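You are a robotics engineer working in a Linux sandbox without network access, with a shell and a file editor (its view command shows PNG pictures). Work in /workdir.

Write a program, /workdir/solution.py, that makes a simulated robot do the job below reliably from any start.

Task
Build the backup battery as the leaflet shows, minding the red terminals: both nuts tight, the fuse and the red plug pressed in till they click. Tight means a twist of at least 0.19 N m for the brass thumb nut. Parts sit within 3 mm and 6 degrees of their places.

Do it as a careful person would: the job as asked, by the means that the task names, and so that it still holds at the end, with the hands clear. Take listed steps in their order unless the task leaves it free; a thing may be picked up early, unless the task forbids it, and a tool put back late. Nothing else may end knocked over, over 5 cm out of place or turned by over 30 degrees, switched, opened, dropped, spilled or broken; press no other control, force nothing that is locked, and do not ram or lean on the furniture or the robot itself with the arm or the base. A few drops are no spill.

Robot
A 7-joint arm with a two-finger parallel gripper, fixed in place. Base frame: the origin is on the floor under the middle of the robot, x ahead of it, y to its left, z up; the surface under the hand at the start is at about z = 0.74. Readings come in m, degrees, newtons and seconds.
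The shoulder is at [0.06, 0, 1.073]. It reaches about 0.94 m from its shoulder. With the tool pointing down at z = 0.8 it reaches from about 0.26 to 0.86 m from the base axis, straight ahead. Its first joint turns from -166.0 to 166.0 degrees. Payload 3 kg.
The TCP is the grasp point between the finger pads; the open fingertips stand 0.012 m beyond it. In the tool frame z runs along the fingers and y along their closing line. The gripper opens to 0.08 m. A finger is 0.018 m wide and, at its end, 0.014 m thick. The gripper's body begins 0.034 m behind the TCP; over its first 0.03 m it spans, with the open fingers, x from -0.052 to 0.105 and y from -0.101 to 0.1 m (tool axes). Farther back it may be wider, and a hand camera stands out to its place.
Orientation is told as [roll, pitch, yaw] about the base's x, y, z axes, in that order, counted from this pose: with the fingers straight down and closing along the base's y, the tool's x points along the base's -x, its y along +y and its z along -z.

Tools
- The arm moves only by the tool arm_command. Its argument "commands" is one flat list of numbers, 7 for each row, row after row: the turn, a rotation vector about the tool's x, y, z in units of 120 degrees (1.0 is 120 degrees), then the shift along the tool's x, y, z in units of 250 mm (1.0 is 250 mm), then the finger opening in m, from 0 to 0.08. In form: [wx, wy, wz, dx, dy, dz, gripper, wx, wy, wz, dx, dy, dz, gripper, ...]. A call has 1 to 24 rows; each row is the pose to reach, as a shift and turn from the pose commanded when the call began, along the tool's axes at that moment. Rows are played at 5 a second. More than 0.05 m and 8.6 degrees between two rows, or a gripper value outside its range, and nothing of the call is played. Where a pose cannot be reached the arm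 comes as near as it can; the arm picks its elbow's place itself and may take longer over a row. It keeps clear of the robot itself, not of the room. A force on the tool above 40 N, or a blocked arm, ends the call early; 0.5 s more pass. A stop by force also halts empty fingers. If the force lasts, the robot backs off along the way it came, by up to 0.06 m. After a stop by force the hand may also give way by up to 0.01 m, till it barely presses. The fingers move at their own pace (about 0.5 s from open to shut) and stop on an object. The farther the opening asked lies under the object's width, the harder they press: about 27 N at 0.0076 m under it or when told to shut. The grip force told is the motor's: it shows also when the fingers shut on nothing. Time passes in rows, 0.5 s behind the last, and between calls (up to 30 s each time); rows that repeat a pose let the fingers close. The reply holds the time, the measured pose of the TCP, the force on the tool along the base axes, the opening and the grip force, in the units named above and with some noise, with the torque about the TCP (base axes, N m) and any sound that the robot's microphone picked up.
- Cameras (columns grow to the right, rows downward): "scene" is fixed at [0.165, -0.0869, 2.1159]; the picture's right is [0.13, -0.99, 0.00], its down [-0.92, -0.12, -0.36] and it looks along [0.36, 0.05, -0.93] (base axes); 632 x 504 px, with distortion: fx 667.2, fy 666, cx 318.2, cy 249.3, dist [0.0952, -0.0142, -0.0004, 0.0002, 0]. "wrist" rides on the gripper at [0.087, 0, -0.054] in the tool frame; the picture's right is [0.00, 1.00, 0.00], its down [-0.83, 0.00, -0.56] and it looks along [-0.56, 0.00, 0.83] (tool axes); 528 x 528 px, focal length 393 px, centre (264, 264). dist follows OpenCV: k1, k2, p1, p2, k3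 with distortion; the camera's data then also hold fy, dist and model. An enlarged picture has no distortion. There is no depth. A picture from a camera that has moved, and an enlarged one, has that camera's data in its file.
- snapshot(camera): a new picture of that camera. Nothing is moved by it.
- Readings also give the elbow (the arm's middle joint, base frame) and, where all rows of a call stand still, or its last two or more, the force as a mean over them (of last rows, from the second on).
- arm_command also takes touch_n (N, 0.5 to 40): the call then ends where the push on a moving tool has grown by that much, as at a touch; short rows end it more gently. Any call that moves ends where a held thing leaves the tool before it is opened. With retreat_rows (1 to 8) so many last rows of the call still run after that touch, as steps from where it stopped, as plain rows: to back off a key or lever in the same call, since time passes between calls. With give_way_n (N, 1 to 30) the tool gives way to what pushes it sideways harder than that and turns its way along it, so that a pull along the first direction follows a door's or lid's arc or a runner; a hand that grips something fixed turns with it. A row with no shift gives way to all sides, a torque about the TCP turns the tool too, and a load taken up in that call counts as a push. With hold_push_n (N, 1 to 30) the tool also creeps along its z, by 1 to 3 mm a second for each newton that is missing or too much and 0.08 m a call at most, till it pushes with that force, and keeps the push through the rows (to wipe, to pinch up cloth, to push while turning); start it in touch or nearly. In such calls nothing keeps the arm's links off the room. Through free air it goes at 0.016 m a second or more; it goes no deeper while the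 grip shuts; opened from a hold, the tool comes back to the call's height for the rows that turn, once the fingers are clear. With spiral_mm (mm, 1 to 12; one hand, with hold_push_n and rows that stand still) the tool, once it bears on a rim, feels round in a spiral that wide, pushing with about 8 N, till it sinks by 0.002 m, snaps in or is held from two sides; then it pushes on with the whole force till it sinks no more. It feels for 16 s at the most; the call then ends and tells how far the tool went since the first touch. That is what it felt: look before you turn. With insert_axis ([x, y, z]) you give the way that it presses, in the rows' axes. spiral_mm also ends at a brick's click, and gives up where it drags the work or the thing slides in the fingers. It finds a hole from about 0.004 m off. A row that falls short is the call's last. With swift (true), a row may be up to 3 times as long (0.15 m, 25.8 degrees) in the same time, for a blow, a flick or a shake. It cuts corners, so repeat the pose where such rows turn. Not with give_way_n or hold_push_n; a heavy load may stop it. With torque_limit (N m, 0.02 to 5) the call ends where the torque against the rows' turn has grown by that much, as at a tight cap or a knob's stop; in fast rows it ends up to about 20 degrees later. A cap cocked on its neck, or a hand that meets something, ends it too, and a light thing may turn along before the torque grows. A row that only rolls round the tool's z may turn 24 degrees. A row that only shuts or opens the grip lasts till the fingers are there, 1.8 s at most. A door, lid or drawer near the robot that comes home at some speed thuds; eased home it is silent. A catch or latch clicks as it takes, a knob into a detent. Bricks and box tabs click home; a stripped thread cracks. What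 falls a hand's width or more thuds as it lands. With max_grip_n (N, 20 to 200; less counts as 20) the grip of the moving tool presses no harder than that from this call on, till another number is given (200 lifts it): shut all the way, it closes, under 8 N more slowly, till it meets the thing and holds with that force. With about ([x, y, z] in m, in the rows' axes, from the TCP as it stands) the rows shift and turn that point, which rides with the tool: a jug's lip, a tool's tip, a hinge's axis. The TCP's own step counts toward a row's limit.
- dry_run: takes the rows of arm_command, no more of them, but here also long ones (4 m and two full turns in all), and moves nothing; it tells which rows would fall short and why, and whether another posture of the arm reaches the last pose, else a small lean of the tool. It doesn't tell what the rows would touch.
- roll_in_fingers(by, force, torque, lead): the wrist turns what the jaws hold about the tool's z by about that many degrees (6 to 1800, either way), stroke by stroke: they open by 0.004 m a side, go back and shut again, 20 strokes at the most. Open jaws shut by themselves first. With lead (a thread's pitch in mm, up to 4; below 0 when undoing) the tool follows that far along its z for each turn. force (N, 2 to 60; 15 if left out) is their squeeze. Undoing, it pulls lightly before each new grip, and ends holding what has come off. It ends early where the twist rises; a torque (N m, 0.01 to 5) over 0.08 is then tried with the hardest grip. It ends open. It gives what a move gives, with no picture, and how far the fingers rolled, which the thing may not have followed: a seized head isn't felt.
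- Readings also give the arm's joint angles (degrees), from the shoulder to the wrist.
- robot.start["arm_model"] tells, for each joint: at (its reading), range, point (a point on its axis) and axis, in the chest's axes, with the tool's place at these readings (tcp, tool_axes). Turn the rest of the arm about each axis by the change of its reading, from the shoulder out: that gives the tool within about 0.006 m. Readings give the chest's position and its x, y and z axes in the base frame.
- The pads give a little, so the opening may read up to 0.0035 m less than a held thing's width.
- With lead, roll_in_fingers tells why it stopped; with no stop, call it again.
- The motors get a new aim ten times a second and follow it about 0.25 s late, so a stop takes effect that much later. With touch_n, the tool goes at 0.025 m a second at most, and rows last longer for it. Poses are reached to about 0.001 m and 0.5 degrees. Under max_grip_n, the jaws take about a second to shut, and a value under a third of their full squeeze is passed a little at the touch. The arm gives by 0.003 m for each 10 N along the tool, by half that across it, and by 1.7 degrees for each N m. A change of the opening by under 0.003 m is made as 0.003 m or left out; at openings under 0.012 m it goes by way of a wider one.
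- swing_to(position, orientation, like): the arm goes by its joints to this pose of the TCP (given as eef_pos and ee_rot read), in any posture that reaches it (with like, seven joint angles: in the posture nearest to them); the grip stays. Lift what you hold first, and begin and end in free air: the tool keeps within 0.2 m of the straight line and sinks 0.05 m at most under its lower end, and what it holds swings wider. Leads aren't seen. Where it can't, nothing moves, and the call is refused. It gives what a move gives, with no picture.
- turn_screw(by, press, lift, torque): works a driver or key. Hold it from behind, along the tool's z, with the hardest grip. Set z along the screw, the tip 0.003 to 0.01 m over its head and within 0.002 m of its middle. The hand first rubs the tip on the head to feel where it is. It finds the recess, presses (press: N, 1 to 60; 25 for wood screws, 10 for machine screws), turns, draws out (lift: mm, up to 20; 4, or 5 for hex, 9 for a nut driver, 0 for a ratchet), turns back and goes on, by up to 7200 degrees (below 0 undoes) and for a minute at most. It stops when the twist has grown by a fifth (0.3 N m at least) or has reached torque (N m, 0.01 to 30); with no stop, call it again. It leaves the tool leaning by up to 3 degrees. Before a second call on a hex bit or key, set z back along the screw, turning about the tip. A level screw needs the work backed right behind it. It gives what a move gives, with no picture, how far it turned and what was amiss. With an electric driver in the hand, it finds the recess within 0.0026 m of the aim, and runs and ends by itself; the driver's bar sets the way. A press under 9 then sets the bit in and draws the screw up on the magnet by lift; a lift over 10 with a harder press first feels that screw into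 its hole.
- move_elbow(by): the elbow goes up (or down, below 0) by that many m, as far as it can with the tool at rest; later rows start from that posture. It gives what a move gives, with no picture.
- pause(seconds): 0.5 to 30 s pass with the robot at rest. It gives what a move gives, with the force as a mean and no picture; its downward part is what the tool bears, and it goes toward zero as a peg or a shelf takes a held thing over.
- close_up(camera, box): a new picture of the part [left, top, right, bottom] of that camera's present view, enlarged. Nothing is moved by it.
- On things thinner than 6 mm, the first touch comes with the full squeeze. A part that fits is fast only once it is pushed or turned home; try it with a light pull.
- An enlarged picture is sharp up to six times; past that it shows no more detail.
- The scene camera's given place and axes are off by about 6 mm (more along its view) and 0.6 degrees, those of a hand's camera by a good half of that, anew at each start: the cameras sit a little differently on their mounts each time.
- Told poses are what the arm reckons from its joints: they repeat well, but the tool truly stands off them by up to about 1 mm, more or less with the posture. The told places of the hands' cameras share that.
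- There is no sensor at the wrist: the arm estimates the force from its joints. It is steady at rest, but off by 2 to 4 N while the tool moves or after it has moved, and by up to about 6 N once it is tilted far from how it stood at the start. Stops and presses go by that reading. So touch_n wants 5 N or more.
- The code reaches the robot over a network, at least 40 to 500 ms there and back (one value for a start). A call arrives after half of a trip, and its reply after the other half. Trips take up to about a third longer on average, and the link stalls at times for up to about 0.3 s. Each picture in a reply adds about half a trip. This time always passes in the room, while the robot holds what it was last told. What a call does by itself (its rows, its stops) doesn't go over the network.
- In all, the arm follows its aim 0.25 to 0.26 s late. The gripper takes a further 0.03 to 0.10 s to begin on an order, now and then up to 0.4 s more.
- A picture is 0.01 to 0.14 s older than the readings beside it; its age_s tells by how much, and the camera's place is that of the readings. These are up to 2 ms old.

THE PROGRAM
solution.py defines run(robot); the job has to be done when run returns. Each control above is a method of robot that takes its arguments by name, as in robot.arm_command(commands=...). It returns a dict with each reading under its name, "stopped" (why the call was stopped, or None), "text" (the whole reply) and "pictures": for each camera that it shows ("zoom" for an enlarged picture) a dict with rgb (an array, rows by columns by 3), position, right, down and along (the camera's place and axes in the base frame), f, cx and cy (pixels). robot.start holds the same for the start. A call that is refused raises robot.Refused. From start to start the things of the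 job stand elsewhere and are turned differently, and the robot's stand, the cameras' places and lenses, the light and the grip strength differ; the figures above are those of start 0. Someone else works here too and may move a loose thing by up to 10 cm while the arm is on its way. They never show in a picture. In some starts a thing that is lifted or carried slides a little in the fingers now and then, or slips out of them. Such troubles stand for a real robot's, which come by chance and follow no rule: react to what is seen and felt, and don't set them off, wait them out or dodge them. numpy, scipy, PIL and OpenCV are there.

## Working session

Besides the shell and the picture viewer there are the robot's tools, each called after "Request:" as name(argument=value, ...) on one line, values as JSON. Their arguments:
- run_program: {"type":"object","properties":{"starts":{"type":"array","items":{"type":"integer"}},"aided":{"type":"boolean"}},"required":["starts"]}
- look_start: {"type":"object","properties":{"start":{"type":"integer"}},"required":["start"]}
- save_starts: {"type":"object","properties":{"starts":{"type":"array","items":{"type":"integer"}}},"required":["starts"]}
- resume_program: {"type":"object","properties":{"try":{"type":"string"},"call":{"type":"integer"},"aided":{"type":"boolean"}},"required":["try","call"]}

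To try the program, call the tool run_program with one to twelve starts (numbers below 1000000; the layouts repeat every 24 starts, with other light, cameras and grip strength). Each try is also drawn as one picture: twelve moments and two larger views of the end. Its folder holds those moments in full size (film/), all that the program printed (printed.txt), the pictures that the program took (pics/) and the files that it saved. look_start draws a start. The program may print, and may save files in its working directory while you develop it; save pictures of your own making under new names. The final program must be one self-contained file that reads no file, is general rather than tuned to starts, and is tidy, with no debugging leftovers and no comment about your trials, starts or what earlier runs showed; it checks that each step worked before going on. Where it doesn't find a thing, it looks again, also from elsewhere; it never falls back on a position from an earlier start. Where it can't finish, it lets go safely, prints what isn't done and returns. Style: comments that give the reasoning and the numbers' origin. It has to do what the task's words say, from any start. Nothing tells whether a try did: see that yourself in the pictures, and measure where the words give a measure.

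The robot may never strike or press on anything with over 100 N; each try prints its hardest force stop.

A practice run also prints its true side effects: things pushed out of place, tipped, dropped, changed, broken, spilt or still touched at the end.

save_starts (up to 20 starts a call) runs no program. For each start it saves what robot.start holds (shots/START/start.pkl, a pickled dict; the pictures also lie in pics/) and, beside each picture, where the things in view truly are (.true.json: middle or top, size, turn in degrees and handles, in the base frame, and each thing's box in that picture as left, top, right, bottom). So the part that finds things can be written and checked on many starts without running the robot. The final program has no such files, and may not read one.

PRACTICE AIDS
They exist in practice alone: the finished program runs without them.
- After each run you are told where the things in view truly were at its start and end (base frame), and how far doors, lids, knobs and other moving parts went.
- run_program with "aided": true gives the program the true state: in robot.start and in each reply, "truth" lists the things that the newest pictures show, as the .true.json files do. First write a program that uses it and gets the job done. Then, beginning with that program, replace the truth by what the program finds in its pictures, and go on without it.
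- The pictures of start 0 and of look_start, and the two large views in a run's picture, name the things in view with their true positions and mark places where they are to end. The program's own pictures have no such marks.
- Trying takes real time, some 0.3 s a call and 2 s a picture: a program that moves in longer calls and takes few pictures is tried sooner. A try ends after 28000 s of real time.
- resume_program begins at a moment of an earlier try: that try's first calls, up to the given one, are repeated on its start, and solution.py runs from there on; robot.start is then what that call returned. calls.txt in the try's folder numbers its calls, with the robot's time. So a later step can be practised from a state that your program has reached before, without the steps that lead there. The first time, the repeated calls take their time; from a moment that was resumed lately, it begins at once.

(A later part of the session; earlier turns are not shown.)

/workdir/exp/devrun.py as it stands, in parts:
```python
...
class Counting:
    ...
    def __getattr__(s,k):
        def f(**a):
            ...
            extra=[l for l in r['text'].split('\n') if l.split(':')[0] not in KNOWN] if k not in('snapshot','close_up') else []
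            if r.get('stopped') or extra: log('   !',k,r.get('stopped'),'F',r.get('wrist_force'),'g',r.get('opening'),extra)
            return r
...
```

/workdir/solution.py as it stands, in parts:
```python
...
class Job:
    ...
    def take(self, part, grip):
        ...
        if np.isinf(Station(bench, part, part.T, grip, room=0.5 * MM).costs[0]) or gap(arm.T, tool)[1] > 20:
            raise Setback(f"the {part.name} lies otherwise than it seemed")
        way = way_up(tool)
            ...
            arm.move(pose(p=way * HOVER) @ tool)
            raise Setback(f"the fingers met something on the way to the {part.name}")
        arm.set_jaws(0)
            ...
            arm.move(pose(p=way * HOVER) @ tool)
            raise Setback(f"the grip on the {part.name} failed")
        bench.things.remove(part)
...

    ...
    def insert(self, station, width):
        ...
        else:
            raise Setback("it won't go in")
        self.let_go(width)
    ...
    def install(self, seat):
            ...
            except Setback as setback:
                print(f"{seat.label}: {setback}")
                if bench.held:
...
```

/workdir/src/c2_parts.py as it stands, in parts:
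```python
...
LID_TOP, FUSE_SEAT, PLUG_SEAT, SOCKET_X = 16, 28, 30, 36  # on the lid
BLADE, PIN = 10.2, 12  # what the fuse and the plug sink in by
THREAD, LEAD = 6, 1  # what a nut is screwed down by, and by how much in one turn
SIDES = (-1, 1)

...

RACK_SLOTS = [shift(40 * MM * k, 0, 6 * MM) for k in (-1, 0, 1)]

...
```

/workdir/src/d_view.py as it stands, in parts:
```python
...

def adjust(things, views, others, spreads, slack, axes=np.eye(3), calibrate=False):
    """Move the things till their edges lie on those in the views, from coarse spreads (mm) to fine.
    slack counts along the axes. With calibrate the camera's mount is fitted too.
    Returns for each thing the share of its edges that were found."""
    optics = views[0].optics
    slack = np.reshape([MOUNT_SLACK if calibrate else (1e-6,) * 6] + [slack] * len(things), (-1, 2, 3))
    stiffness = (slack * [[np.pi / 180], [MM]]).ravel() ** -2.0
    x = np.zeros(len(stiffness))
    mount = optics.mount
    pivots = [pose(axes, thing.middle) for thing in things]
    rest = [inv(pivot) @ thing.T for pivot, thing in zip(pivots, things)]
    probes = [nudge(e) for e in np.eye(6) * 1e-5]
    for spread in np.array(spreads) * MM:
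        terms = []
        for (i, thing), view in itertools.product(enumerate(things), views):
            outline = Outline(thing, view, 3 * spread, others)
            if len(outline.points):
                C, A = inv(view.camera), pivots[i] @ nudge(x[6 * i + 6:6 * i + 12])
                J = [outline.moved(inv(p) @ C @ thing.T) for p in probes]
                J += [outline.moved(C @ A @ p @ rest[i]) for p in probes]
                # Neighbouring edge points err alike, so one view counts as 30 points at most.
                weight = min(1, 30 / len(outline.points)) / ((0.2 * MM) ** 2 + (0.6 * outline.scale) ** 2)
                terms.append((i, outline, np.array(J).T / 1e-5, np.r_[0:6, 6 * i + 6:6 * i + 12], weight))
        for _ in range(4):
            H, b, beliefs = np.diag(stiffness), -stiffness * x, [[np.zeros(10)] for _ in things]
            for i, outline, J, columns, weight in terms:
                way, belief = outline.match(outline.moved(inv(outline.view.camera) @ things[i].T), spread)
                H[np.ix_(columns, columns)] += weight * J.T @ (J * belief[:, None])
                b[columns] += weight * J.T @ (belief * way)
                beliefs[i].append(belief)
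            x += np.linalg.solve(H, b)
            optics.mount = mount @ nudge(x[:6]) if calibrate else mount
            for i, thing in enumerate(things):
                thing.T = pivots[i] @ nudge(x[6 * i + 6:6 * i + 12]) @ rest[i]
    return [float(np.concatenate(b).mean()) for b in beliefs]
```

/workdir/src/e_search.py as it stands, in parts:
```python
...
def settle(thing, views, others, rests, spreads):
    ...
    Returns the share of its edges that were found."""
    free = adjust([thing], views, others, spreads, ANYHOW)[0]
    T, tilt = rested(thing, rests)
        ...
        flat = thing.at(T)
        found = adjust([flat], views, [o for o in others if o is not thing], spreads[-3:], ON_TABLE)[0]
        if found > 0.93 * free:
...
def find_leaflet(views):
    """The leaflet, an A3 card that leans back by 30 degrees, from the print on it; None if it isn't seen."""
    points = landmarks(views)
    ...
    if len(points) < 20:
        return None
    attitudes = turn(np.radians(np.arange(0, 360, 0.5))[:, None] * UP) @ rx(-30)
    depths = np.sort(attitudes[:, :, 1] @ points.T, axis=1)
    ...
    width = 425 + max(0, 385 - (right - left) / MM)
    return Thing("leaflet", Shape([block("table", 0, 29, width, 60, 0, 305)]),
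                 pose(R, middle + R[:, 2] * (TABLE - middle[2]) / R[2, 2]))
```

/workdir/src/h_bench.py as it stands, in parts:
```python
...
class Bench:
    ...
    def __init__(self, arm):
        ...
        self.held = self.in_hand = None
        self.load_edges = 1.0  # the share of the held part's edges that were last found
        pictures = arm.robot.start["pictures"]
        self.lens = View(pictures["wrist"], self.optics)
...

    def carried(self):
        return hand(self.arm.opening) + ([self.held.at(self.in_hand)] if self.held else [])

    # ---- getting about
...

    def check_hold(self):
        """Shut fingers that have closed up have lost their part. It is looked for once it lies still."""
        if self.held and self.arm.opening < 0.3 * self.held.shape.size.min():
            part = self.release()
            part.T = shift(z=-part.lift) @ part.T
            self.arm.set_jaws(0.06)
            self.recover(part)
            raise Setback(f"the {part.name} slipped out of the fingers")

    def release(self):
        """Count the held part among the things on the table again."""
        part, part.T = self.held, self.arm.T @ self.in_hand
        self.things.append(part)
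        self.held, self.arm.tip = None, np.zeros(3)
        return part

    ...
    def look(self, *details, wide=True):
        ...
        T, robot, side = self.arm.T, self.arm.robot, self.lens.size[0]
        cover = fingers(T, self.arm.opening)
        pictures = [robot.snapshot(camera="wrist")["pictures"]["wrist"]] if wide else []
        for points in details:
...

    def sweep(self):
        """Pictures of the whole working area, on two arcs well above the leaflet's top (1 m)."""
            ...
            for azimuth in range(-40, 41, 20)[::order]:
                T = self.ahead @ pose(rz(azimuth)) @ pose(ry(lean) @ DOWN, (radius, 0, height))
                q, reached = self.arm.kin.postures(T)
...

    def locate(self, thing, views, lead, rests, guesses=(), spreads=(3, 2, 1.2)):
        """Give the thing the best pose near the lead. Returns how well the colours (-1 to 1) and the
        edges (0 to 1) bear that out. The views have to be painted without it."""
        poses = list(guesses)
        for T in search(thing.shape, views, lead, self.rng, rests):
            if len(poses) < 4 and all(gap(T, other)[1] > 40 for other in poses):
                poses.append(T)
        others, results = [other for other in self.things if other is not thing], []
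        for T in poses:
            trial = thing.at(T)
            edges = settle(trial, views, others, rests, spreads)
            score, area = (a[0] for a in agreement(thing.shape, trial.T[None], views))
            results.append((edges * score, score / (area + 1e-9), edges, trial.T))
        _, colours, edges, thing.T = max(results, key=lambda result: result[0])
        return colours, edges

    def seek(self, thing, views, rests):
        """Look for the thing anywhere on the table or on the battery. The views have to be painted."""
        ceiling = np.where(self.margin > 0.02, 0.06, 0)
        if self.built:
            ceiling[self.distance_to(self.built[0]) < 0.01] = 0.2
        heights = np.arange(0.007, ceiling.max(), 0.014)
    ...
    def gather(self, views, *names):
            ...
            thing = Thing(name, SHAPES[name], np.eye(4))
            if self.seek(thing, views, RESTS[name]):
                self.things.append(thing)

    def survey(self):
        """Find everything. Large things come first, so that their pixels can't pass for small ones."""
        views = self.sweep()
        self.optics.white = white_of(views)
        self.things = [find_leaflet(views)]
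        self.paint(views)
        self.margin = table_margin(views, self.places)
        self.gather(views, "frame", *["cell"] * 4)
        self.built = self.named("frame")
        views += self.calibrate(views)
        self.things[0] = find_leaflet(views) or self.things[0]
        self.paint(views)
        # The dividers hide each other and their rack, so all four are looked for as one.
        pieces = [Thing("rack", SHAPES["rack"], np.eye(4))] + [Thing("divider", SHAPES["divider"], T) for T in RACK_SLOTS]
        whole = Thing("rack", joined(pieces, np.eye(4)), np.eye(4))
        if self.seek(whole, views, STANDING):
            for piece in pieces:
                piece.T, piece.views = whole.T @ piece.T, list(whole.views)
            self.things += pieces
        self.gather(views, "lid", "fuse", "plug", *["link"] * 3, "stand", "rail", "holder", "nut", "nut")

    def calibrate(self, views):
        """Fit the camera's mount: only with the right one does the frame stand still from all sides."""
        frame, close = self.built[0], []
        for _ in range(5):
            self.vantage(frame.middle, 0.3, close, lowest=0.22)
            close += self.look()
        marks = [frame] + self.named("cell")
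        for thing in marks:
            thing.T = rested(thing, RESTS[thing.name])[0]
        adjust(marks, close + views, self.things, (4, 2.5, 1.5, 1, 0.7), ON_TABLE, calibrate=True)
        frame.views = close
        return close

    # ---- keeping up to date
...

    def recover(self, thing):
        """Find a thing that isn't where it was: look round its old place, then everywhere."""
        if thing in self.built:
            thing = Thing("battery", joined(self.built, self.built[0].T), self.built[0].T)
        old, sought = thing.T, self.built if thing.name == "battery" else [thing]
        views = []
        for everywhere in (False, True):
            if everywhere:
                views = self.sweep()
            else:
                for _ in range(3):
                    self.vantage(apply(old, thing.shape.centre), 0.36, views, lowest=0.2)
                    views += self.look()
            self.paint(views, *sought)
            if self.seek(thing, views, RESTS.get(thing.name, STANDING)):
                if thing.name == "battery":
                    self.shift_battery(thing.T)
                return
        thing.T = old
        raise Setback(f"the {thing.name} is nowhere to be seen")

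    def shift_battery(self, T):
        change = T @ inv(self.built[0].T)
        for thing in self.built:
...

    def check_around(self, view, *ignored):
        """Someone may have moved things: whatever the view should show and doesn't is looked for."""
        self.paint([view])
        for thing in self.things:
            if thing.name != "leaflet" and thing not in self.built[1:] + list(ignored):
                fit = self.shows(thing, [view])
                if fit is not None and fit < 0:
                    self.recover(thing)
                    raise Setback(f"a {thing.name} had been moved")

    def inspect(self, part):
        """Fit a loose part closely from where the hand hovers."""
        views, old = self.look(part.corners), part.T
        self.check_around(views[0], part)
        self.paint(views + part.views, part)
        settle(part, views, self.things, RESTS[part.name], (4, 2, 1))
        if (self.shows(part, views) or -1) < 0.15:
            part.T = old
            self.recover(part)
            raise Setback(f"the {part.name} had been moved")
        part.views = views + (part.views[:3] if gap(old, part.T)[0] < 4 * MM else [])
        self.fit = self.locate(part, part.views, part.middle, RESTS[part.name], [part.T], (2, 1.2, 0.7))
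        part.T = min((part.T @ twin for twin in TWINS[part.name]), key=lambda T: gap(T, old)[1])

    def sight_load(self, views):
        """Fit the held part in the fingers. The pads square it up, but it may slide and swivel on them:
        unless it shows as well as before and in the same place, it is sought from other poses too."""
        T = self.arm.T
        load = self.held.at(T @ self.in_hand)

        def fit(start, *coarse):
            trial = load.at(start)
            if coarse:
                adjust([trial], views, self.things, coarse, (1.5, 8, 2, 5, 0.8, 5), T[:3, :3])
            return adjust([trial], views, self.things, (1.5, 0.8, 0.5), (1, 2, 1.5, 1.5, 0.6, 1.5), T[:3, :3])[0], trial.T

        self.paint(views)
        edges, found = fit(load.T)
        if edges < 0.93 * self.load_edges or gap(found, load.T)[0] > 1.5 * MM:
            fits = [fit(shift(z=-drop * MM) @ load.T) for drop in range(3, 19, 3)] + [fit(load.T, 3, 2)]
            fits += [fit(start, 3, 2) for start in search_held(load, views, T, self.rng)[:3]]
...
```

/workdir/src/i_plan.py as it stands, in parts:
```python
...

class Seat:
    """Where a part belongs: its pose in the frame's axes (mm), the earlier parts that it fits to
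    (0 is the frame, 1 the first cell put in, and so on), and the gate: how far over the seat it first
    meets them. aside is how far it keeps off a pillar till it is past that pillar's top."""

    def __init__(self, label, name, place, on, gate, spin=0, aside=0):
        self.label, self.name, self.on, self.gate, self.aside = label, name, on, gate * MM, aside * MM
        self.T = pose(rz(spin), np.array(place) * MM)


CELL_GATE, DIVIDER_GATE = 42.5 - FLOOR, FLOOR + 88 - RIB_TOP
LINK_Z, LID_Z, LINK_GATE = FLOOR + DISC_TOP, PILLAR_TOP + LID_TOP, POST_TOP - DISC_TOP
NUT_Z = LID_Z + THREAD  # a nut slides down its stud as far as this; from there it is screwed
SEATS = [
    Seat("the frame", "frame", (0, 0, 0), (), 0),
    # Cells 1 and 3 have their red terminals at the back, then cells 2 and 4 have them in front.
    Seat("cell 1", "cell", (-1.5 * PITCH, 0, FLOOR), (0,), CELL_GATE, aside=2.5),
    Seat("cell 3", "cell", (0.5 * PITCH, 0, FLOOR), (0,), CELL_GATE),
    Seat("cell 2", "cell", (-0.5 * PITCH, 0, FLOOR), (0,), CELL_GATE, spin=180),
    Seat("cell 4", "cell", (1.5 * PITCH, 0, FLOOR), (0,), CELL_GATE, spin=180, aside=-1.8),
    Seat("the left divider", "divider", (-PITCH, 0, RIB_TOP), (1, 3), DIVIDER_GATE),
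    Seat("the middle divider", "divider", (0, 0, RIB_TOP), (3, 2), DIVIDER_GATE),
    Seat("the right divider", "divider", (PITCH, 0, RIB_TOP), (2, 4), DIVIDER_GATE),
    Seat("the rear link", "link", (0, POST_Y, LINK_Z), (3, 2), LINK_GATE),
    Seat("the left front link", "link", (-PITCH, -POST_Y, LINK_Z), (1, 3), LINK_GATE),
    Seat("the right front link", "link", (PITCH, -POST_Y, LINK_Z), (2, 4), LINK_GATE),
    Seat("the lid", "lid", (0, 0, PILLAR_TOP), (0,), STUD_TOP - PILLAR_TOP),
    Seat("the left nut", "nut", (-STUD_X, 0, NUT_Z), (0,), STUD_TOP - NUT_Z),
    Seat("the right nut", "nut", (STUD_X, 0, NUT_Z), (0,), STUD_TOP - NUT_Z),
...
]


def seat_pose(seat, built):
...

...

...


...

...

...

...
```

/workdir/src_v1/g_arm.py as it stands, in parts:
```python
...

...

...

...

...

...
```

```bash
cd /workdir; rm -rf src_v2; cp -r src src_v2; python3 - <<'E'
def sub(p,a,b,n=1):
    s=open(p).read();assert s.count(a)>=1,(p,a);open(p,'w').write(s.replace(a,b) if n==0 else s.replace(a,b,n))
def cut(p,a,b,new):
    s=open(p).read();i=s.index(a);j=s.index(b,i) if b else len(s);open(p,'w').write(s[:i]+new+s[j:])
cut('src/d_view.py','def adjust(',None,'''def adjust(things, views, others, spreads, slack, axes=np.eye(3), calibrate=False):
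    """Move the things as one piece till their edges lie on those in the views, from coarse spreads (mm)
    to fine; slack counts along the axes. With calibrate each moves by itself, and the camera's mount is
    fitted too. Returns the share of the edges that were found."""
    optics = views[0].optics
    pivots = [pose(axes, thing.middle) for thing in (things if calibrate else things[:1])]
    pieces = [k * calibrate for k in range(len(things))]
    slack = np.reshape([MOUNT_SLACK if calibrate else (1e-6,) * 6] + [slack] * len(pivots), (-1, 2, 3))
    stiffness = (slack * [[np.pi / 180], [MM]]).ravel() ** -2.0
    x, mount = np.zeros(len(stiffness)), optics.mount
    rests = [inv(pivots[k]) @ thing.T for k, thing in zip(pieces, things)]
    probes = [nudge(e) for e in np.eye(6) * 1e-5]
    for spread in np.array(spreads) * MM:
        terms = []
        for (k, thing, rest), view in itertools.product(zip(pieces, things, rests), views):
            outline = Outline(thing, view, 3 * spread, others)
            if len(outline.points):
                C, A = inv(view.camera), thing.T @ inv(rest)
                J = [outline.moved(inv(p) @ C @ thing.T) for p in probes]
                J += [outline.moved(C @ A @ p @ rest) for p in probes]
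                # Neighbouring edge points err alike, so one view counts as 30 points at most.
                weight = min(1, 30 / len(outline.points)) / ((0.2 * MM) ** 2 + (0.6 * outline.scale) ** 2)
                terms.append((thing, outline, np.array(J).T / 1e-5, np.r_[0:6, 6 * k + 6:6 * k + 12], weight))
        for _ in range(4):
            H, b, beliefs = np.diag(stiffness), -stiffness * x, [np.zeros(10)]
            for thing, outline, J, columns, weight in terms:
                way, belief = outline.match(outline.moved(inv(outline.view.camera) @ thing.T), spread)
                H[np.ix_(columns, columns)] += weight * J.T @ (J * belief[:, None])
                b[columns] += weight * J.T @ (belief * way)
                beliefs.append(belief)
            x += np.linalg.solve(H, b)
            optics.mount = mount @ nudge(x[:6]) if calibrate else mount
            for k, thing, rest in zip(pieces, things, rests):
                thing.T = pivots[k] @ nudge(x[6 * k + 6:6 * k + 12]) @ rest
    return float(np.concatenate(beliefs).mean())
''')
sub('src/e_search.py','ANYHOW)[0]','ANYHOW)');sub('src/e_search.py','ON_TABLE)[0]','ON_TABLE)')
p='src/g_arm.py'
sub(p,"        self.tip = np.zeros(3)  # the point, in the tool's axes, whose place matters most\n","        self.tip = np.zeros(3)  # the point, in the tool's axes, whose place matters most\n        self.snapped = False  # whether a catch has been heard to snap\n")
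sub(p,'''        self.aim = self.T if aim is None or self.state["stopped"] else aim
''','''        self.aim = self.T if self.state["stopped"] else aim
        self.snapped |= any(word in str(self.state.get("heard")) for word in ("snap", "click"))
''')
sub(p,"def call(self, control, aim=None, **arguments):","def call(self, control, aim, **arguments):")
cut(p,"    def play(","    def move(",'''    def play(self, origin, poses, jaws=None, **options):
        """One row for each pose, with an opening if given; origin stands for the pose last commanded."""
        jaws = [self.asked] * len(poses) if jaws is None else jaws
        for first in range(0, len(poses), 24):
            local, openings = inv(origin) @ np.array(poses[first:first + 24]), jaws[first:first + 24]
            rows = np.column_stack([np.degrees(rotvec_of(local[:, :3, :3])) / 120, local[:, :3, 3] / 0.25, openings])
            origin, self.asked = origin @ local[-1], openings[-1]
            if not self.call("arm_command", origin, commands=rows.ravel().tolist(), **options):
                return False
        return True

    def roll(self, angles, jaws=None, **options):
        """Rows that only turn about the tool's z, by these angles from where it is."""
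        return self.play(self.aim, [self.aim @ pose(rz(angle)) for angle in angles], jaws, **options)

''')
cut(p,"    def set_jaws(",None,'''    def set_jaws(self, opening):
        self.roll([0] * 3, [min(opening, 0.08)] * 3)
''')
p='src/h_bench.py'
sub(p,"        self.load_edges = 1.0  # the share of the held part's edges that were last found\n","        self.width = 0.0  # of the held part between the pads\n        self.load_edges = 1.0  # the share of its edges that were last found\n        self.trusted = []  # things that seemed gone since the last grip, but were found in their places\n")
sub(p,'''    def carried(self):
        return hand(self.arm.opening) + ([self.held.at(self.in_hand)] if self.held else [])
''','''    def load(self):
        return self.held.at(self.arm.T @ self.in_hand)

    def carried(self):
        return hand(self.arm.opening) + ([self.held.at(self.in_hand)] if self.held else [])
''')
cut(p,"    def check_hold(","    def release(",'''    def check_hold(self):
        """Fingers that have closed up have lost their part. It is looked for once it lies still."""
        if self.held and self.arm.opening < max(0.5 * MM, 0.3 * self.width):
            part = self.release()
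            part.T = shift(z=-part.lift) @ part.T
            self.arm.set_jaws(0.06)
            self.recover(part)
            raise Setback(f"the {part.name} slipped out of the fingers")

    def hold(self, part, in_hand, width):
        self.things.remove(part)
        self.held, self.in_hand, self.width, self.load_edges = part, in_hand, width, 1.0
        self.trusted, part.views = [], []

''')
sub(p,"        cover = fingers(T, self.arm.opening)\n","        cover = fingers(T, self.arm.opening) + ([self.load()] if self.held else [])\n")
cut(p,"    def locate(","    def seek(",'''    def locate(self, thing, views, lead, rests, guesses=(), spreads=(3, 2, 1.2)):
        """Give the thing the best pose near the lead. Returns how well the colours (-1 to 1) and the
        edges (0 to 1) bear that out. The views have to be painted without it."""
        def fit(T):
            trial = thing.at(T)
            edges = settle(trial, views, [other for other in self.things if other is not thing], rests, spreads)
            score, area = (a[0] for a in agreement(thing.shape, trial.T[None], views))
            return edges * score, score / (area + 1e-9), edges, trial.T

        poses = list(guesses)
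        for T in search(thing.shape, views, lead, self.rng, rests):
            if len(poses) < 4 and all(gap(T, other)[1] > 40 for other in poses):
                poses.append(T)
        best = max(map(fit, poses), key=lambda result: result[0])
        if thing.name in ("frame", "battery", "cell", "lid"):  # only small marks tell their ends apart
            turned = fit(best[3] @ pose(rz(180)))
            best = turned if turned[1] > best[1] and turned[2] > 0.85 * best[2] else best
        _, colours, edges, thing.T = best
        return colours, edges

''')
cut(p,"    def survey(","    def calibrate(",'''    def survey(self):
        """Find everything. Large things come first, so that their pixels can't pass for small ones."""
        views = []
        for aside in (0, 10, -10):
            views += self.sweep(aside)
            self.optics.white = white_of(views)
            leaflets = find_leaflet(views)
            self.things = list(leaflets)
            self.paint(views)
            self.margin = table_margin(views, self.places)
            self.gather(views, "frame", *["cell"] * 4)
            self.built = self.named("frame")
            if self.built and leaflets:
                break
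        if not self.built:
            raise Setback("the frame is nowhere to be seen")
        views += self.calibrate(views)
        self.things[:len(leaflets)] = find_leaflet(views) or leaflets
        self.paint(views)
        # The dividers hide each other and their rack, so all four are looked for as one.
        pieces = [Thing("rack", SHAPES["rack"], np.eye(4))] + [Thing("divider", SHAPES["divider"], T) for T in RACK_SLOTS]
        whole = Thing("rack", joined(pieces, np.eye(4)), np.eye(4))
        if self.seek(whole, views, STANDING):
            for piece in pieces:
                piece.T, piece.views = whole.T @ piece.T, list(whole.views)
            self.things += pieces
        self.take_stock(views)

    def take_stock(self, views):
        """Look in the painted views for whatever isn't accounted for."""
        for name, count in STOCK.items():
            self.gather(views, *[name] * (count - len(self.named(name))))

''')
sub(p,'''            if self.seek(thing, views, RESTS[name]):
                self.things.append(thing)
''','''            if self.seek(thing, views, RESTS[name]):
                self.things.append(thing)
''')
sub(p,"    def sweep(self):","    def sweep(self, aside=0):")
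sub(p,"pose(rz(azimuth))","pose(rz(azimuth + aside))")
cut(p,"    def recover(","    def shift_battery(",'''    def recover(self, thing):
        """Find a thing that isn't where it was: look round its old place, then everywhere."""
        sought = self.built if thing in self.built else [thing]
        if thing in self.built:
            thing = Thing("battery", joined(self.built, self.built[0].T), self.built[0].T)
        old, views = thing.T, []
        for everywhere in (False, True):
            if everywhere:
                views = self.sweep()
            else:
                for _ in range(3):
                    self.vantage(apply(old, thing.shape.centre), 0.36, views, lowest=0.2)
                    views += self.look()
            self.paint(views, *sought)
            if self.seek(thing, views, RESTS.get(thing.name, STANDING)):
                if thing.name == "battery":
                    self.shift_battery(thing.T)
                return
        if thing.name != "battery":
            self.things.remove(thing)
        raise Setback(f"a {thing.name} is nowhere to be seen")

''')
cut(p,"    def check_around(",None,'''    def check_around(self, view, *ignored):
        """Someone may have moved things: whatever the view should show and doesn't is looked for."""
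        self.paint([view])
        for thing in self.things:
            if thing.name != "leaflet" and thing not in self.built[1:] + self.trusted + list(ignored):
                fit, old = self.shows(thing, [view]), thing.middle
                if fit is not None and fit < 0:
                    self.trusted.append(thing)
                    self.recover(thing)
                    raise Setback(f"a {thing.name} lies {np.linalg.norm(thing.middle - old):.3f} m from where it was")

    def inspect(self, part):
        """Fit a loose part closely from where the hand hovers."""
        views, old = self.look(part.corners), part.T
        self.check_around(views[0], part)
        self.paint(views + part.views, part)
        settle(part, views, self.things, RESTS[part.name], (4, 2, 1))
        if (self.shows(part, views) or 0) < 0.15:
            part.T = old
            self.recover(part)
            raise Setback(f"the {part.name} isn't where it was")
        part.views = views + (part.views[:3] if gap(old, part.T)[0] < 4 * MM else [])
        self.locate(part, part.views, part.middle, RESTS[part.name], [part.T], (2, 1.2, 0.7))
        part.T = nearest_twin(part.name, part.T, old)

    def sight_load(self, views):
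        """Fit the held part in the fingers. The pads square it up, but it may slide and swivel on them:
        unless it shows as well as before and in the same place, it is sought from other poses too."""
        T, load = self.arm.T, views[0].cover[2]

        def fit(start, *coarse):
            trial = load.at(start)
            if coarse:
                adjust([trial], views, self.things, coarse, (1.5, 8, 2, 5, 0.8, 5), T[:3, :3])
            return adjust([trial], views, self.things, (1.5, 0.8, 0.5), (1, 2, 1.5, 1.5, 0.6, 1.5), T[:3, :3]), trial.T

        for view in views:
            view.cover.remove(load)
        self.paint(views)
        edges, found = fit(load.T)
        if edges < 0.93 * self.load_edges or gap(found, load.T)[0] > 1.5 * MM:
            fits = [fit(shift(z=-drop * MM) @ load.T) for drop in range(3, 19, 3)] + [fit(load.T, 3, 2)]
            fits += [fit(start, 3, 2) for start in search_held(load, views, T, self.rng)[:3]]
            best = max(fits, key=lambda result: result[0])
            if best[0] > 1.06 * edges:
                edges, found = best
        self.load_edges, load.T = edges, found
        self.in_hand = inv(T) @ load.T
        self.arm.tip = self.in_hand[:3, 3]
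        for view in views:
            view.cover.append(load)

    def sight_battery(self, views, closely=()):
        """Fit all that is built as one piece, then the parts with these numbers by themselves. The slack
        in height and tilt takes up the arm's own error in this posture, so that the fit is true as seen
        from the hand. Only where the edges don't bear out a small shift is a larger one tried."""
        frame, flat = self.built[0], rested(self.built[0], STANDING)[0]
        fits = []
        for spreads, slack in (((1.5, 0.8, 0.5), (0.1, 0.1, 0.4, 1, 1, 0.6)), ((5, 3, 1.5, 0.8, 0.5), ON_TABLE)):
            self.shift_battery(flat)
            fits.append((adjust(self.built, views, self.things, spreads, slack), frame.T))
            if fits[0][0] > 0.42:
                break
        edges, T = fits[-1] if fits[-1][0] > max(1.2 * fits[0][0], 0.35) else fits[0]
        self.shift_battery(T if edges > 0.2 else flat)
        for k in set(closely) - {0}:
            adjust([self.built[k]], views, self.things, (1, 0.6, 0.4), (0.3, 0.3, 0.7, 0.6, 0.6, 0.3))
        return edges
''')
p='src/e_search.py'
sub(p,"from the print on it; None if it isn't seen.","from the print on it: a list of one or none.")
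sub(p,"        return None\n","        return []\n",0)
cut(p,'    return Thing("leaflet"',None,'''    return [Thing("leaflet", Shape([block("table", 0, 29, width, 60, 0, 305)]),
                  pose(R, middle + R[:, 2] * (TABLE - middle[2]) / R[2, 2]))]
''')
p='src/c2_parts.py'
sub(p,"RACK_SLOTS = ","STOCK = dict(cell=4, lid=1, divider=3, fuse=1, plug=1, link=3, stand=1, rail=1, holder=1, rack=1, nut=2)\nRACK_SLOTS = ")
s=open(p).read().rstrip('\n')+'''


def nearest_twin(name, T, other):
    return min((T @ twin for twin in TWINS[name]), key=lambda twin: gap(twin, other)[1])
''';open(p,'w').write(s)
sub(p,"BLADE, PIN = 10.2, 12","BLADE, PIN = 10.2, 12")
p='src/i_plan.py'
cut(p,"class Seat:","def seat_pose",'''class Seat:
    """Where a part belongs: its pose in the frame's axes (mm), and the earlier parts that it fits to
    (0 is the frame, 1 the first cell put in, and so on). At the height gate over the seat it first meets
    them; at the height stop it comes to rest, if it has to be screwed or pressed from there. aside is
    how far it keeps off a pillar till it is past that pillar's top."""

    def __init__(self, label, name, place, on, gate, stop=0, spin=0, aside=0):
        self.label, self.name, self.on, self.T = label, name, on, pose(rz(spin), np.array(place) * MM)
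        self.gate, self.stop, self.aside = gate * MM, stop * MM, aside * MM


CELL_GATE, DIVIDER_GATE = 42.5 - FLOOR, FLOOR + 88 - RIB_TOP
LINK_Z, LID_Z, LINK_GATE = FLOOR + DISC_TOP, PILLAR_TOP + LID_TOP, POST_TOP - DISC_TOP
SEATS = [
    Seat("the frame", "frame", (0, 0, 0), (), 0),
    # Cells 1 and 3 have their red terminals at the back, then cells 2 and 4 have them in front.
    Seat("cell 1", "cell", (-1.5 * PITCH, 0, FLOOR), (0,), CELL_GATE, aside=2.5),
    Seat("cell 3", "cell", (0.5 * PITCH, 0, FLOOR), (0,), CELL_GATE),
    Seat("cell 2", "cell", (-0.5 * PITCH, 0, FLOOR), (0,), CELL_GATE, spin=180),
    Seat("cell 4", "cell", (1.5 * PITCH, 0, FLOOR), (0,), CELL_GATE, spin=180, aside=1.8),
    Seat("the left divider", "divider", (-PITCH, 0, RIB_TOP), (1, 3), DIVIDER_GATE),
    Seat("the middle divider", "divider", (0, 0, RIB_TOP), (3, 2), DIVIDER_GATE),
    Seat("the right divider", "divider", (PITCH, 0, RIB_TOP), (2, 4), DIVIDER_GATE),
    Seat("the rear link", "link", (0, POST_Y, LINK_Z), (3, 2), LINK_GATE),
    Seat("the left front link", "link", (-PITCH, -POST_Y, LINK_Z), (1, 3), LINK_GATE),
    Seat("the right front link", "link", (PITCH, -POST_Y, LINK_Z), (2, 4), LINK_GATE),
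    Seat("the lid", "lid", (0, 0, PILLAR_TOP), (0,), STUD_TOP - PILLAR_TOP),
    Seat("the left nut", "nut", (-STUD_X, 0, LID_Z), (0,), STUD_TOP - LID_Z, stop=6),
    Seat("the right nut", "nut", (STUD_X, 0, LID_Z), (0,), STUD_TOP - LID_Z, stop=6),
    Seat("the fuse", "fuse", (-SOCKET_X, 0, PILLAR_TOP + FUSE_SEAT - BLADE), (11,), BLADE, stop=6.5),
    Seat("the plug", "plug", (SOCKET_X, 0, PILLAR_TOP + PLUG_SEAT - PIN), (11,), PIN, stop=1.5),
]


''')
sub('src/c2_parts.py','THREAD, LEAD = 6, 1  # what a nut is screwed down by, and by how much in one turn\n','LEAD = 1  # of the studs\' thread\n')
cut(p,"class Station:",None,'''class Station:
    """A pose of a part, what each grip costs there (inf where it won't do), and the arm's postures."""

    def __init__(self, bench, part, T, grips, seat=None, room=1 * MM):
        self.T, self.seat = T, seat
        self.rise = HOVER
        if seat:  # so far over all that is built that a part which has slid in the fingers still clears it
            top = max(thing.corners[:, 2].max() for thing in bench.built)
            self.rise = top + 28 * MM - part.at(T).corners[:, 2].min()
        tools, kin = T @ grips.poses, bench.arm.kin
        self.costs, self.postures = np.full(len(tools), np.inf), np.zeros((len(tools), 7))
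        gaps, ways = np.zeros(len(tools)), way_up(tools) * self.rise
        for width in np.unique(grips.widths):
            k = np.nonzero((grips.widths == width) & (tools[:, 2, 2] < -0.15) & (np.abs(tools[:, 2, 1]) < 0.65))[0]
            k = k[clearance(tools[k], hand(ajar(width)), [TABLE_TOP, part.at(T)], ways[k], 2 * MM) > room - 1 * MM]
            gaps[k] = clearance(tools[k], hand(ajar(width)), bench.obstacles(part), ways[k], 7 * MM)
        k = np.nonzero(gaps > room)[0]
        if len(k):
            low, reached = kin.postures(tools[k])
            high, lifted = kin.solve(pose(p=ways[k]) @ tools[k], low, steps=20)
            lean = np.degrees(np.arccos(-tools[k, 2, 2].clip(-1)))
            cramped = (20 - np.minimum(kin.room(low), kin.room(high))).clip(0) / 14
            cost = (lean / 45) ** 2 + 2 * (1 - gaps[k] / (7 * MM)) ** 2 + 2 * cramped ** 2
            if seat:  # a camera that is level with the seat sees little of it
                cost += 2 * (tools[k, 2, :3] @ bench.camera[:3, 3] < 20 * MM)
            self.costs[k], self.postures[k] = np.where(reached & lifted, cost, np.inf), high


class Planner:
    REGRIP, DEAD_END = 4, 100  # the costs of putting a part down: to take it anew, or with no way on

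    def __init__(self, bench):
        self.bench, self.grips = bench, {name: grips_on(name) for name in FACES}

    def goals(self, part, seat, grips):
        T = seat_pose(seat, self.bench.built) @ shift(z=seat.stop)
        return [Station(self.bench, part, T @ twin, grips, seat) for twin in TWINS[part.name]]

    def layovers(self, part, grips):
        """Stations on the two barest handy spots of the table."""
        bench = self.bench
        places, radius = bench.places, np.linalg.norm(bench.places[..., :2], axis=2)
        free = np.min([bench.margin.clip(None, 0.15)] + [bench.distance_to(t) for t in bench.things if t is not part], 0)
        merit = free - 0.3 * np.abs(radius - 0.52) - 0.06 * np.linalg.norm(places - bench.built[0].middle, axis=2)
        stations = []
        for _ in range(2):
            spot = places.reshape(-1, 3)[merit.argmax()]
            merit[np.linalg.norm(places - spot, axis=2) < 0.15] = -1
            for k, rest in enumerate(PUT_DOWN[part.name]):
                if k == 0 or angle_between(rest[2], part.T[2, :3]) < 100:
                    R = np.array([rz(yaw) @ rest for yaw in range(0, 360, 45)])
                    stations += [Station(bench, part, T, grips) for T in laid(part.shape, R, np.tile(spot[:2], (8, 1)), 0)]
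        return stations

    def onward(self, stations, grips):
        """For each station and grip, the cost of the cheapest chain of grips from there to the seat."""
        left = np.array([0 if station.seat else self.DEAD_END for station in stations])
        costs = np.array([station.costs for station in stations])
        for _ in range(3):
            arriving = (costs + left[:, None]).min(0) + grips.costs
            left = np.minimum(left, (costs + arriving).min(1) + self.REGRIP)
        return costs + left[:, None]

    def plan(self, parts, seat):
        """Which of the parts to take, with which grip, and the station to take it to."""
        grips = self.grips[seat.name]
        starts = np.array([Station(self.bench, part, part.T, grips).costs + grips.costs for part in parts])[:, None]
        stations = self.goals(parts[0], seat, grips)
        totals = starts + self.onward(stations, grips)
        if totals.min() > 2 * self.REGRIP:
            stations += self.layovers(parts[starts.min(2).argmin()], grips)
            totals = starts + self.onward(stations, grips)
        if totals.min() >= self.DEAD_END:
            raise Setback(f"no grip on a {seat.name} will do")
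        p, s, g = np.unravel_index(totals.argmin(), totals.shape)
        return parts[p], Grips(grips.poses[[g]], grips.widths[[g]], [0]), stations[s]

    def recheck(self, station):
        """The station as it is for the grip that the hand now has on its load; None if that won't do there."""
        bench = self.bench
        station = Station(bench, bench.held, station.T, Grips([inv(bench.in_hand)], [bench.width], [0]), station.seat, 0)
        return station if np.isfinite(station.costs[0]) else None

    def replan(self, seat, regrip):
        """The best station for the load as it is now held; with regrip, one on the table."""
        bench, usual = self.bench, self.grips[seat.name]
        grips = Grips([inv(bench.in_hand), *usual.poses], [bench.width, *usual.widths], [np.inf, *usual.costs])
        stations = self.goals(bench.held, seat, grips) + self.layovers(bench.load(), grips)
        totals = self.onward(stations, grips)[:, 0] + [np.inf if regrip and s.seat else 0 for s in stations]
        station = self.recheck(stations[totals.argmin()])
        if np.isinf(totals.min()) or not station:
            raise Setback(f"there is no place for the {seat.name} as it is held")
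        return station
''')
E
cat > src/j_job.py <<'E'


# ---------------------------------------------------------------- the job

class Job:
    TRIES = 14  # grips and setbacks for one part
    # Where a part is aimed at, try after try (mm): the seats leave 0.5 to 1 mm a side, and chamfers as much again.
    AIMS = [(0, 0), (0, 0), (0.9, 0), (-0.9, 0), (0, 1.1), (0, -1.1)]

    def __init__(self, robot):
        self.arm = Arm(robot)
        self.bench = Bench(self.arm)
        self.planner = Planner(self.bench)
        self.done = 0  # the number of the last seat whose step is finished

    # ---- taking and leaving

    def take(self, part, grip):
        """Hover over the part, look, go down, grip it and lift it."""
        arm, bench = self.arm, self.bench
        G, width = grip.poses[0], grip.widths[0]
        tool, station = part.T @ G, Station(bench, part, part.T, grip)
        arm.set_jaws(max(width + 14 * MM, 0.05))
        bench.travel(pose(p=way_up(tool) * HOVER) @ tool, station.postures[0])
        bench.inspect(part)
        tool = part.T @ G
        if np.isinf(Station(bench, part, part.T, grip, room=0.5 * MM).costs[0]) or gap(arm.T, tool)[1] > 20:
            raise Setback(f"the {part.name} lies otherwise than it seemed")
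        way = way_up(tool)
        openings = [ajar(width) + extra * MM for extra in (0, 3, 6, 10)]
        gaps = [clearance(tool, hand(o), bench.obstacles(part)[1:], way * HOVER, 3 * MM)[0] for o in openings]
        arm.set_jaws(max(o for o, g in zip(openings, gaps) if g >= gaps[0] - 0.1 * MM))
        bench.go(pose(p=way * 0.04) @ tool)
        if not (arm.feel(pose(p=way * 0.006) @ tool) and arm.feel(tool)):
            arm.move(pose(p=way * HOVER) @ tool)
            raise Setback(f"the fingers met something on the way to the {part.name}")
        arm.set_jaws(0)
        if not max(0.5 * MM, width - 5 * MM) < arm.opening < width + 2 * MM:
            arm.set_jaws(ajar(max(width, arm.opening)))
            arm.move(pose(p=way * HOVER) @ tool)
            raise Setback(f"the grip on the {part.name} failed")
        bench.hold(part, inv(G), width)
        arm.feel(shift(z=0.02) @ tool)
        bench.check_hold()
        bench.go(pose(p=way * HOVER) @ tool)
        bench.sight_load(bench.look(bench.load().corners, wide=False))

    def let_go(self):
        arm, bench = self.arm, self.bench
        bench.check_hold()
        part = bench.release()
        arm.set_jaws(ajar(bench.width))
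        tool, way = arm.aim, way_up(arm.aim)
        arm.feel(pose(p=way * 0.025) @ tool)
        bench.go(pose(p=way * HOVER) @ tool)
        return part

    def carry_to(self, station):
        """Bring the load over the station and see that, as it is held by then, the hand has room there."""
        bench = self.bench
        bench.travel(shift(z=station.rise) @ station.T @ inv(bench.in_hand), station.postures[0])
        views = bench.look(np.vstack([bench.load().corners, bench.held.at(station.T).corners]))
        bench.sight_load(views)
        bench.check_around(views[0])
        if not self.planner.recheck(station):
            raise Setback(f"the {bench.held.name} has shifted in the fingers")
        return views

    def put_down(self, station):
        self.carry_to(station)
        tool = station.T @ inv(self.bench.in_hand)
        self.bench.go(shift(z=0.035) @ tool)
        if self.arm.feel(shift(z=0.004) @ tool):
            self.arm.feel(tool)
        self.let_go()

    # ---- putting a part in

    def insert(self, station):
        """Lower the load into its seat and let go. Returns the part, or None if it won't go in."""
        arm, bench, seat = self.arm, self.bench, station.seat

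        def goal(up, x=0.0, y=0.0):
            return nearest_twin(seat.name, seat_pose(seat, bench.built) @ shift(x, y, up), station.T)

        def tool(*place):
            return goal(*place) @ inv(bench.in_hand)

        def lower(*places):
            """Tells whether the tool came within 2.5 mm of the last place's height."""
            arm.feel(*(tool(*place) for place in places))
            bench.check_hold()
            return (arm.T - tool(*places[-1]))[2, 3] < 2.5 * MM

        def sight():
            views = bench.look(np.vstack([bench.load().corners, bench.held.at(goal(seat.gate)).corners]))
            bench.sight_load(views)
            bench.sight_battery(views, seat.on)

        if bench.sight_battery(self.carry_to(station), seat.on) < 0.2:
            bench.recover(bench.built[0])
            raise Setback("the battery isn't where it was")
        past = (PILLAR_TOP - FLOOR - 10) * MM
        by_pillar = [(past + 0.06, seat.aside), (past, seat.aside), (past - 0.03, seat.aside / 3)]
        arm.snapped = False
        if lower(*by_pillar * bool(seat.aside), (seat.gate + 0.012,)):
            for x, y in np.array(self.AIMS) * MM:
                sight()
                for _ in range(4):  # the arm lands better after a move than it corrects at rest
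                    lower((seat.gate + 0.005, x, y))
                    lower((seat.gate + 0.0015, x, y))
                    if np.linalg.norm((bench.load().T - goal(0, x, y))[:2, 3]) < 0.3 * MM:
                        break
                if (lower((max(seat.gate - 0.005, seat.stop), x, y))
                        and (seat.gate < 0.02 or lower((seat.stop + 0.005,))) and lower((seat.stop,))):
                    if seat.gate < 0.02:  # a small part may have swivelled in the fingers instead of going in
                        bench.sight_load(bench.look(bench.load().corners, wide=False))
                    if self.sits(bench.load(), seat, seat.stop):
                        return self.let_go()
                bench.go(shift(z=max(0, (goal(seat.gate + 0.008) - bench.load().T)[2, 3])) @ arm.T)
        bench.go(shift(z=(goal(station.rise + seat.stop) - bench.load().T)[2, 3]) @ arm.T)

    def sits(self, part, seat, stop=0.0):
        """Whether the part is in its seat, or at most stop over it, well within the task's 3 mm and 6 degrees."""
        local = inv(seat_pose(seat, self.bench.built)) @ part.T
        skew = angle_between(local[:3, 2], UP) if part.name == "nut" else gap(np.eye(4), nearest_twin(part.name, local, np.eye(4)))[1]
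        return np.linalg.norm(local[:2, 3]) < 2.6 * MM and -3 * MM < local[2, 3] < stop + 2.6 * MM and skew < 4.5

    def verify(self, part, seat, stop=0.0):
        """See that the part sits, from where the hand is or else from other sides."""
        bench, views, left = self.bench, [], part.T
        for attempt in range(3):
            if attempt:
                bench.vantage(part.middle, 0.22, views)
            views = bench.look(part.corners)
            part.T = left
            edges = adjust([part], views, bench.things, (2, 1), (2, 2, 2, 1.5, 1.5, 2))
            bench.sight_battery(views, seat.on)
            edges = adjust([part], views, bench.things, (1, 0.5), (1, 1, 1, 1, 1, 1))
            bench.paint(views, part)
            if edges > 0.4 and (bench.shows(part, views) or 0) > 0.1 and self.sits(part, seat, stop):
                part.T = nearest_twin(part.name, part.T, seat_pose(seat, bench.built))
                return True
        part.T = left
        return False

    def place(self, seat):
        """Get a part into the seat, by way of the table where no one grip does for both ends of the way."""
        bench, planner = self.bench, self.planner
        station, regrip = None, False
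        for _ in range(self.TRIES):
            try:
                if not bench.held:
                    parts = [part for part in bench.named(seat.name) if part not in bench.built]
                    if not parts:
                        views = bench.sweep()
                        bench.paint(views)
                        bench.take_stock(views)
                        continue
                    part, grip, station = planner.plan(parts, seat)
                    self.take(part, grip)
                    regrip = False
                regrip |= bench.load_edges < 0.3  # there is no telling how it is held
                station = not regrip and station and planner.recheck(station) or planner.replan(seat, regrip)
                if not station.seat:
                    self.put_down(station)
                    continue
                part = self.insert(station)
                regrip = True
                if not part:
                    raise Setback("it won't go in")
                if self.verify(part, seat, seat.stop):
                    bench.built.append(part)
                    return part
                bench.recover(part)
                raise Setback("it doesn't sit right")
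            except Setback as setback:
                print(f"{seat.label}: {setback}")
                station = None
        raise Setback(f"{seat.label} isn't in its place")

    # ---- making a part fast

    def hover_over(self, part, turns, height):
        """Go over the part with the tool upright, where it can roll through the turns (degrees from
        the frame's y to the closing line) at this height over the part's foot. Returns the tool's axes at 0."""
        bench, kin = self.bench, self.arm.kin
        choices = []
        for half in (0, 180):
            R = rz(heading(bench.built[0].T[:3, 0]) + half) @ DOWN
            tools = np.array([pose(rz(a) @ R, part.T[:3, 3] + (height + up) * UP) for up in (0.04, 0) for a in turns])
            q = kin.postures(tools[0])[0][0]
            postures, reached = kin.solve(tools, q)
            room = clearance(tools, hand(0.03), bench.obstacles(*bench.built)).min()
            if reached.all() and room > 2 * MM:
                choices.append((min(kin.room(postures).min(), 30) + room / MM - np.abs(q - self.arm.q).max() / 30, R, q))
        if not choices:
            raise Setback(f"the hand can't stand upright over the {part.name}")
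        _, R, q = max(choices, key=lambda choice: choice[0])
        bench.travel(pose(rz(turns[0]) @ R, part.T[:3, 3] + (height + 0.04) * UP), q)
        return R

    def screw(self, nut, seat):
        """Run the nut down and tighten it. The strokes keep within 35 degrees of the frame's y, where the
        fingers clear the sockets, and their tips stay 8 mm over the nut's foot, above the terminals' caps."""
        arm, bench = self.arm, self.bench
        free, high, low = 30 * MM, (8 + TIP) * MM, (3 + TIP) * MM

        def tool(angle, height):
            return pose(rz(angle) @ R, nut.T[:3, 3] + height * UP)

        def sight():
            """Follow the nut, and the battery that the strokes drag along. Returns the way left to go."""
            views, before = bench.look(nut.corners, wide=False), nut.T
            if adjust([nut], views, bench.things, (3, 1.5, 0.8, 0.5), (0.5, 0.5, 0.01, 1.5, 1.5, 3)) < 0.35:
                nut.T = before
                raise Setback("the nut can't be made out")
            after, nut.T = nut.T, before
            bench.shift_battery(shift(*(after - before)[:2, 3]) @ bench.built[0].T)
            nut.T = after
            return (nut.T - seat_pose(seat, bench.built))[2, 3]

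        arm.set_jaws(free)
        R = self.hover_over(nut, (35, -35), high)
        bench.sight_battery(bench.look(nut.corners))
        left, stalls = sight(), 0
        if not (arm.feel(tool(35, high + 0.012)) and arm.feel(tool(35, high))):
            raise Setback("the fingers met something on the way to the nut")
        while left > 0.6 * MM:
            for _ in range(min(6, int(left / MM / LEAD * 360 / 70) + 1)):
                # Rows of 23 degrees, and a rest at each end because the arm lags behind the jaws.
                bench.go(tool(35, high))
                if stalls:  # the thread hasn't caught: bear on it with some 5 N
                    arm.set_jaws(0)
                    arm.move(tool(35, high - 1.5 * MM))
                if not arm.roll([0, 0, 23, 46, 70, 70, 70, 70, 46, 23, 0], [0] * 7 + [free] * 4):
                    raise Setback(f"a stroke was stopped: {arm.state['stopped']}")
                nut.T = shift(z=-LEAD * MM * 70 / 360) @ nut.T
            before, left = left, sight()
            stalls = stalls + 1 if before - left < 0.35 * MM else 0
            if stalls and left < 1.6 * MM:
                break
            if stalls > 2:
                raise Setback("the nut doesn't run down")
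        # The pads hold best with the whole knurl between them; that low, they have to keep to the side
        # away from the cap. The twist is felt to about 0.1 N m only, so it has to pass 0.22 N m in four of
        # five strokes, and each of them goes on while the pads slip, which they do at about 0.3 N m.
        start, tight = 30 * (seat.T[0, 3] < 0), []
        while sum(tight[-5:]) < 4:
            if len(tight) == 32:
                raise Setback("the nut doesn't get tight")
            bench.go(tool(start, high))
            if len(tight) % 4 == 0:
                sight()
            arm.feel(tool(start, low))
            arm.set_jaws(0)
            tight.append(not arm.roll(range(5, 31, 5), torque_limit=0.22))
            if tight[-1]:
                arm.roll(np.linspace(0, gap(arm.T, tool(start - 30, low))[1], 5)[1:])
            arm.set_jaws(free)
        arm.feel(shift(z=0.025) @ arm.aim)

    def press(self, part):
        """Press with the shut fingertips, 1.5 mm (5 N) more at a time, till the catch is heard. Catches take
        25 N at the most, so one that has borne 31 N in silence was home already."""
        arm = self.arm
        top = part.shape.corners[:, 2].max() + TIP * MM
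        arm.set_jaws(0)
        tool = pose(self.hover_over(part, (0,), top), part.T[:3, 3] + top * UP)
        arm.feel(shift(z=0.012) @ tool)
        arm.feel(shift(z=0.003) @ tool)
        unloaded = arm.state["wrist_force"][2]
        for depth in np.arange(0, 20, 1.5) * MM:
            if not arm.move(shift(z=-depth) @ tool) or arm.snapped or arm.state["wrist_force"][2] - unloaded > 31:
                break
        part.T = shift(z=(arm.T - tool)[2, 3]) @ part.T
        self.bench.go(shift(z=0.05) @ tool)
        arm.set_jaws(0.05)

    def fasten(self, part, seat):
        for _ in range(3):
            try:
                if part.name == "nut":
                    self.screw(part, seat)
                elif not self.arm.snapped:
                    self.press(part)
                if self.verify(part, seat):
                    return
                self.arm.snapped = False
            except Setback as setback:
                print(f"{seat.label}: {setback}")
                self.arm.set_jaws(0.032)
                self.arm.move(shift(z=0.04) @ self.arm.T)
        raise Setback(f"{seat.label} isn't fast")

    # ---- from first to last

    def build(self):
        self.bench.survey()
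        for seat in SEATS[1:]:
            part = self.place(seat)
            if seat.stop:
                self.fasten(part, seat)
            self.done += 1

    def withdraw(self):
        """Put down what is still held, if need be by lowering it till it touches, and take the hand away."""
        arm, bench = self.arm, self.bench
        if bench.held:
            try:
                self.put_down(self.planner.replan(SEATS[self.done + 1], regrip=True))
            except Setback:
                if bench.held:
                    arm.feel(shift(z=-bench.load().lift) @ arm.T)
                    self.let_go()
        arm.move(*bench.loft(arm.T, arm.q, 0.28)[:2])


def run(robot):
    job = Job(robot)
    for stage in (job.build, job.withdraw):
        try:
            stage()
        except Setback as setback:
            print(f"Given up: {setback}.")
    missing = [seat.label for seat in SEATS[job.done + 1:]]
    print(f"Not done: {', '.join(missing)}." if missing else "The battery is built.")
E
cat > exp/hooks.py <<'E'
@after(Planner,'plan')
def _(s,parts,seat):
    t=time.time();part,g,st=yield
    A=part.T@g.poses[0];B=st.T@g.poses[0]
    log('plan',seat.label,'at',part.middle,'w',g.widths[0]*1e3,'tcp',g.poses[0][:3,3]*1e3,'lean %.0f>%.0f'%(angle_between(A[:3,2],-UP),angle_between(B[:3,2],-UP)),'seat' if st.seat else f'table {st.T[:3,3]}','%.1fs'%(time.time()-t))
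@after(Planner,'replan')
def _(s,seat,regrip):
    st=yield
    log('replan',regrip,'seat' if st.seat else f'table {st.T[:3,3]}')
LAST={}
@after(Bench,'locate')
def _(s,*a,**k):
    LAST['locate']=yield
_adjust=adjust
def adjust(*a,**k):
    LAST['adjust']=r=_adjust(*a,**k);return r
@after(Bench,'shows')
def _(s,*a):
    LAST['shows']=yield
@after(Bench,'look')
def _(s,*a,**k):
    LAST['views']=yield
@after(Bench,'inspect')
def _(s,part):
    old=part.T;yield
    log('  inspect',np.array(LAST['locate']),six(inv(old)@part.T),'lift %.1f tilt %.0f'%(part.lift*1e3,angle_between(part.T[:3,2],UP)));save(part.views,[part],s.things,'insp')
@after(Bench,'sight_load')
def _(s,views):
    old=s.in_hand;yield
    log('  load %.2f'%s.load_edges,six(inv(old)@s.in_hand),'g',s.arm.opening,s.arm.state['grip_force'])
    if len(views)==1: save(views,[s.load()],s.things,'load')
@after(Bench,'sight_battery')
def _(s,views,closely=()):
    old=s.built[0].T;e=yield
    log('  battery %.2f'%e,six(inv(old)@s.built[0].T));save(views,s.built+views[0].cover[2:],s.things,'bat')
@after(Bench,'recover')
def _(s,thing):
    old=thing.middle;log('  recover',thing.name,old,'shows',LAST.get('shows'))
    if 'views' in LAST: save(LAST['views'],[t for t in s.things if t.name!='leaflet'],s.things,'lost')
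    yield
    log('  found',thing.middle,np.array(LAST['locate']),'lift %.1f tilt %.0f'%(thing.lift*1e3,angle_between(thing.T[:3,2],UP)))
    if thing.views: save(thing.views,[thing],s.things,'found')
@after(Job,'sits')
def _(s,part,seat,stop=0):
    r=yield
    if not r or part in s.bench.things: log('  sits' if r else '  SITS NOT',six(inv(seat_pose(seat,s.bench.built))@nearest_twin(part.name,part.T,seat_pose(seat,s.bench.built))))
@after(Job,'verify')
def _(s,part,seat,stop=0):
    r=yield
    log('VERIFY',seat.label,r,'%.2f'%LAST['adjust'],LAST['shows'] and '%.2f'%LAST['shows']);save(LAST['views'],[part],s.bench.things,'ver')
@after(Job,'place')
def _(s,seat):
    checkpoint(s,str(s.done));yield
@after(Arm,'roll')
def _(s,angles,jaws=None,**o):
    r=yield
    if o: log('   tight?',not r,s.state['torque'][2],s.state['wrist_force'])
@after(Bench,'survey')
def _(b):
    yield
    log('mount',six(b.optics.mount),'grip',b.arm.state['grip_force'])
    for t in b.things: log('   ',versus(t,[]))
E
cat > exp/full.py <<'E'
_run=run
_Job=Job
def Job(robot):
    J[0]=_Job(robot if isinstance(robot,Counting) else Counting(robot));return J[0]
def run(robot):
    try: _run(robot)
    except Exception: log(traceback.format_exc());_print('CRASH',traceback.format_exc()[-300:])
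    log('END real',round(time.time()-T0))
E
sed -i "s/^            if r.get('stopped') or extra: log('   !',k,r.get('stopped'),'F',r.get('wrist_force'),'g',r.get('opening'),extra)/            if r.get('stopped') or extra: log('   !',k,str(r.get('stopped'))[:60],'F',r.get('wrist_force'),'g',r.get('opening'),r.get('heard'),[e for e in extra if not e.startswith('stopped')])/" exp/devrun.py
python3 build.py exp/devrun.py exp/hooks.py exp/full.py; python3 -m pyflakes solution.py 2>/dev/null | head
```

```text
2037 lines
```

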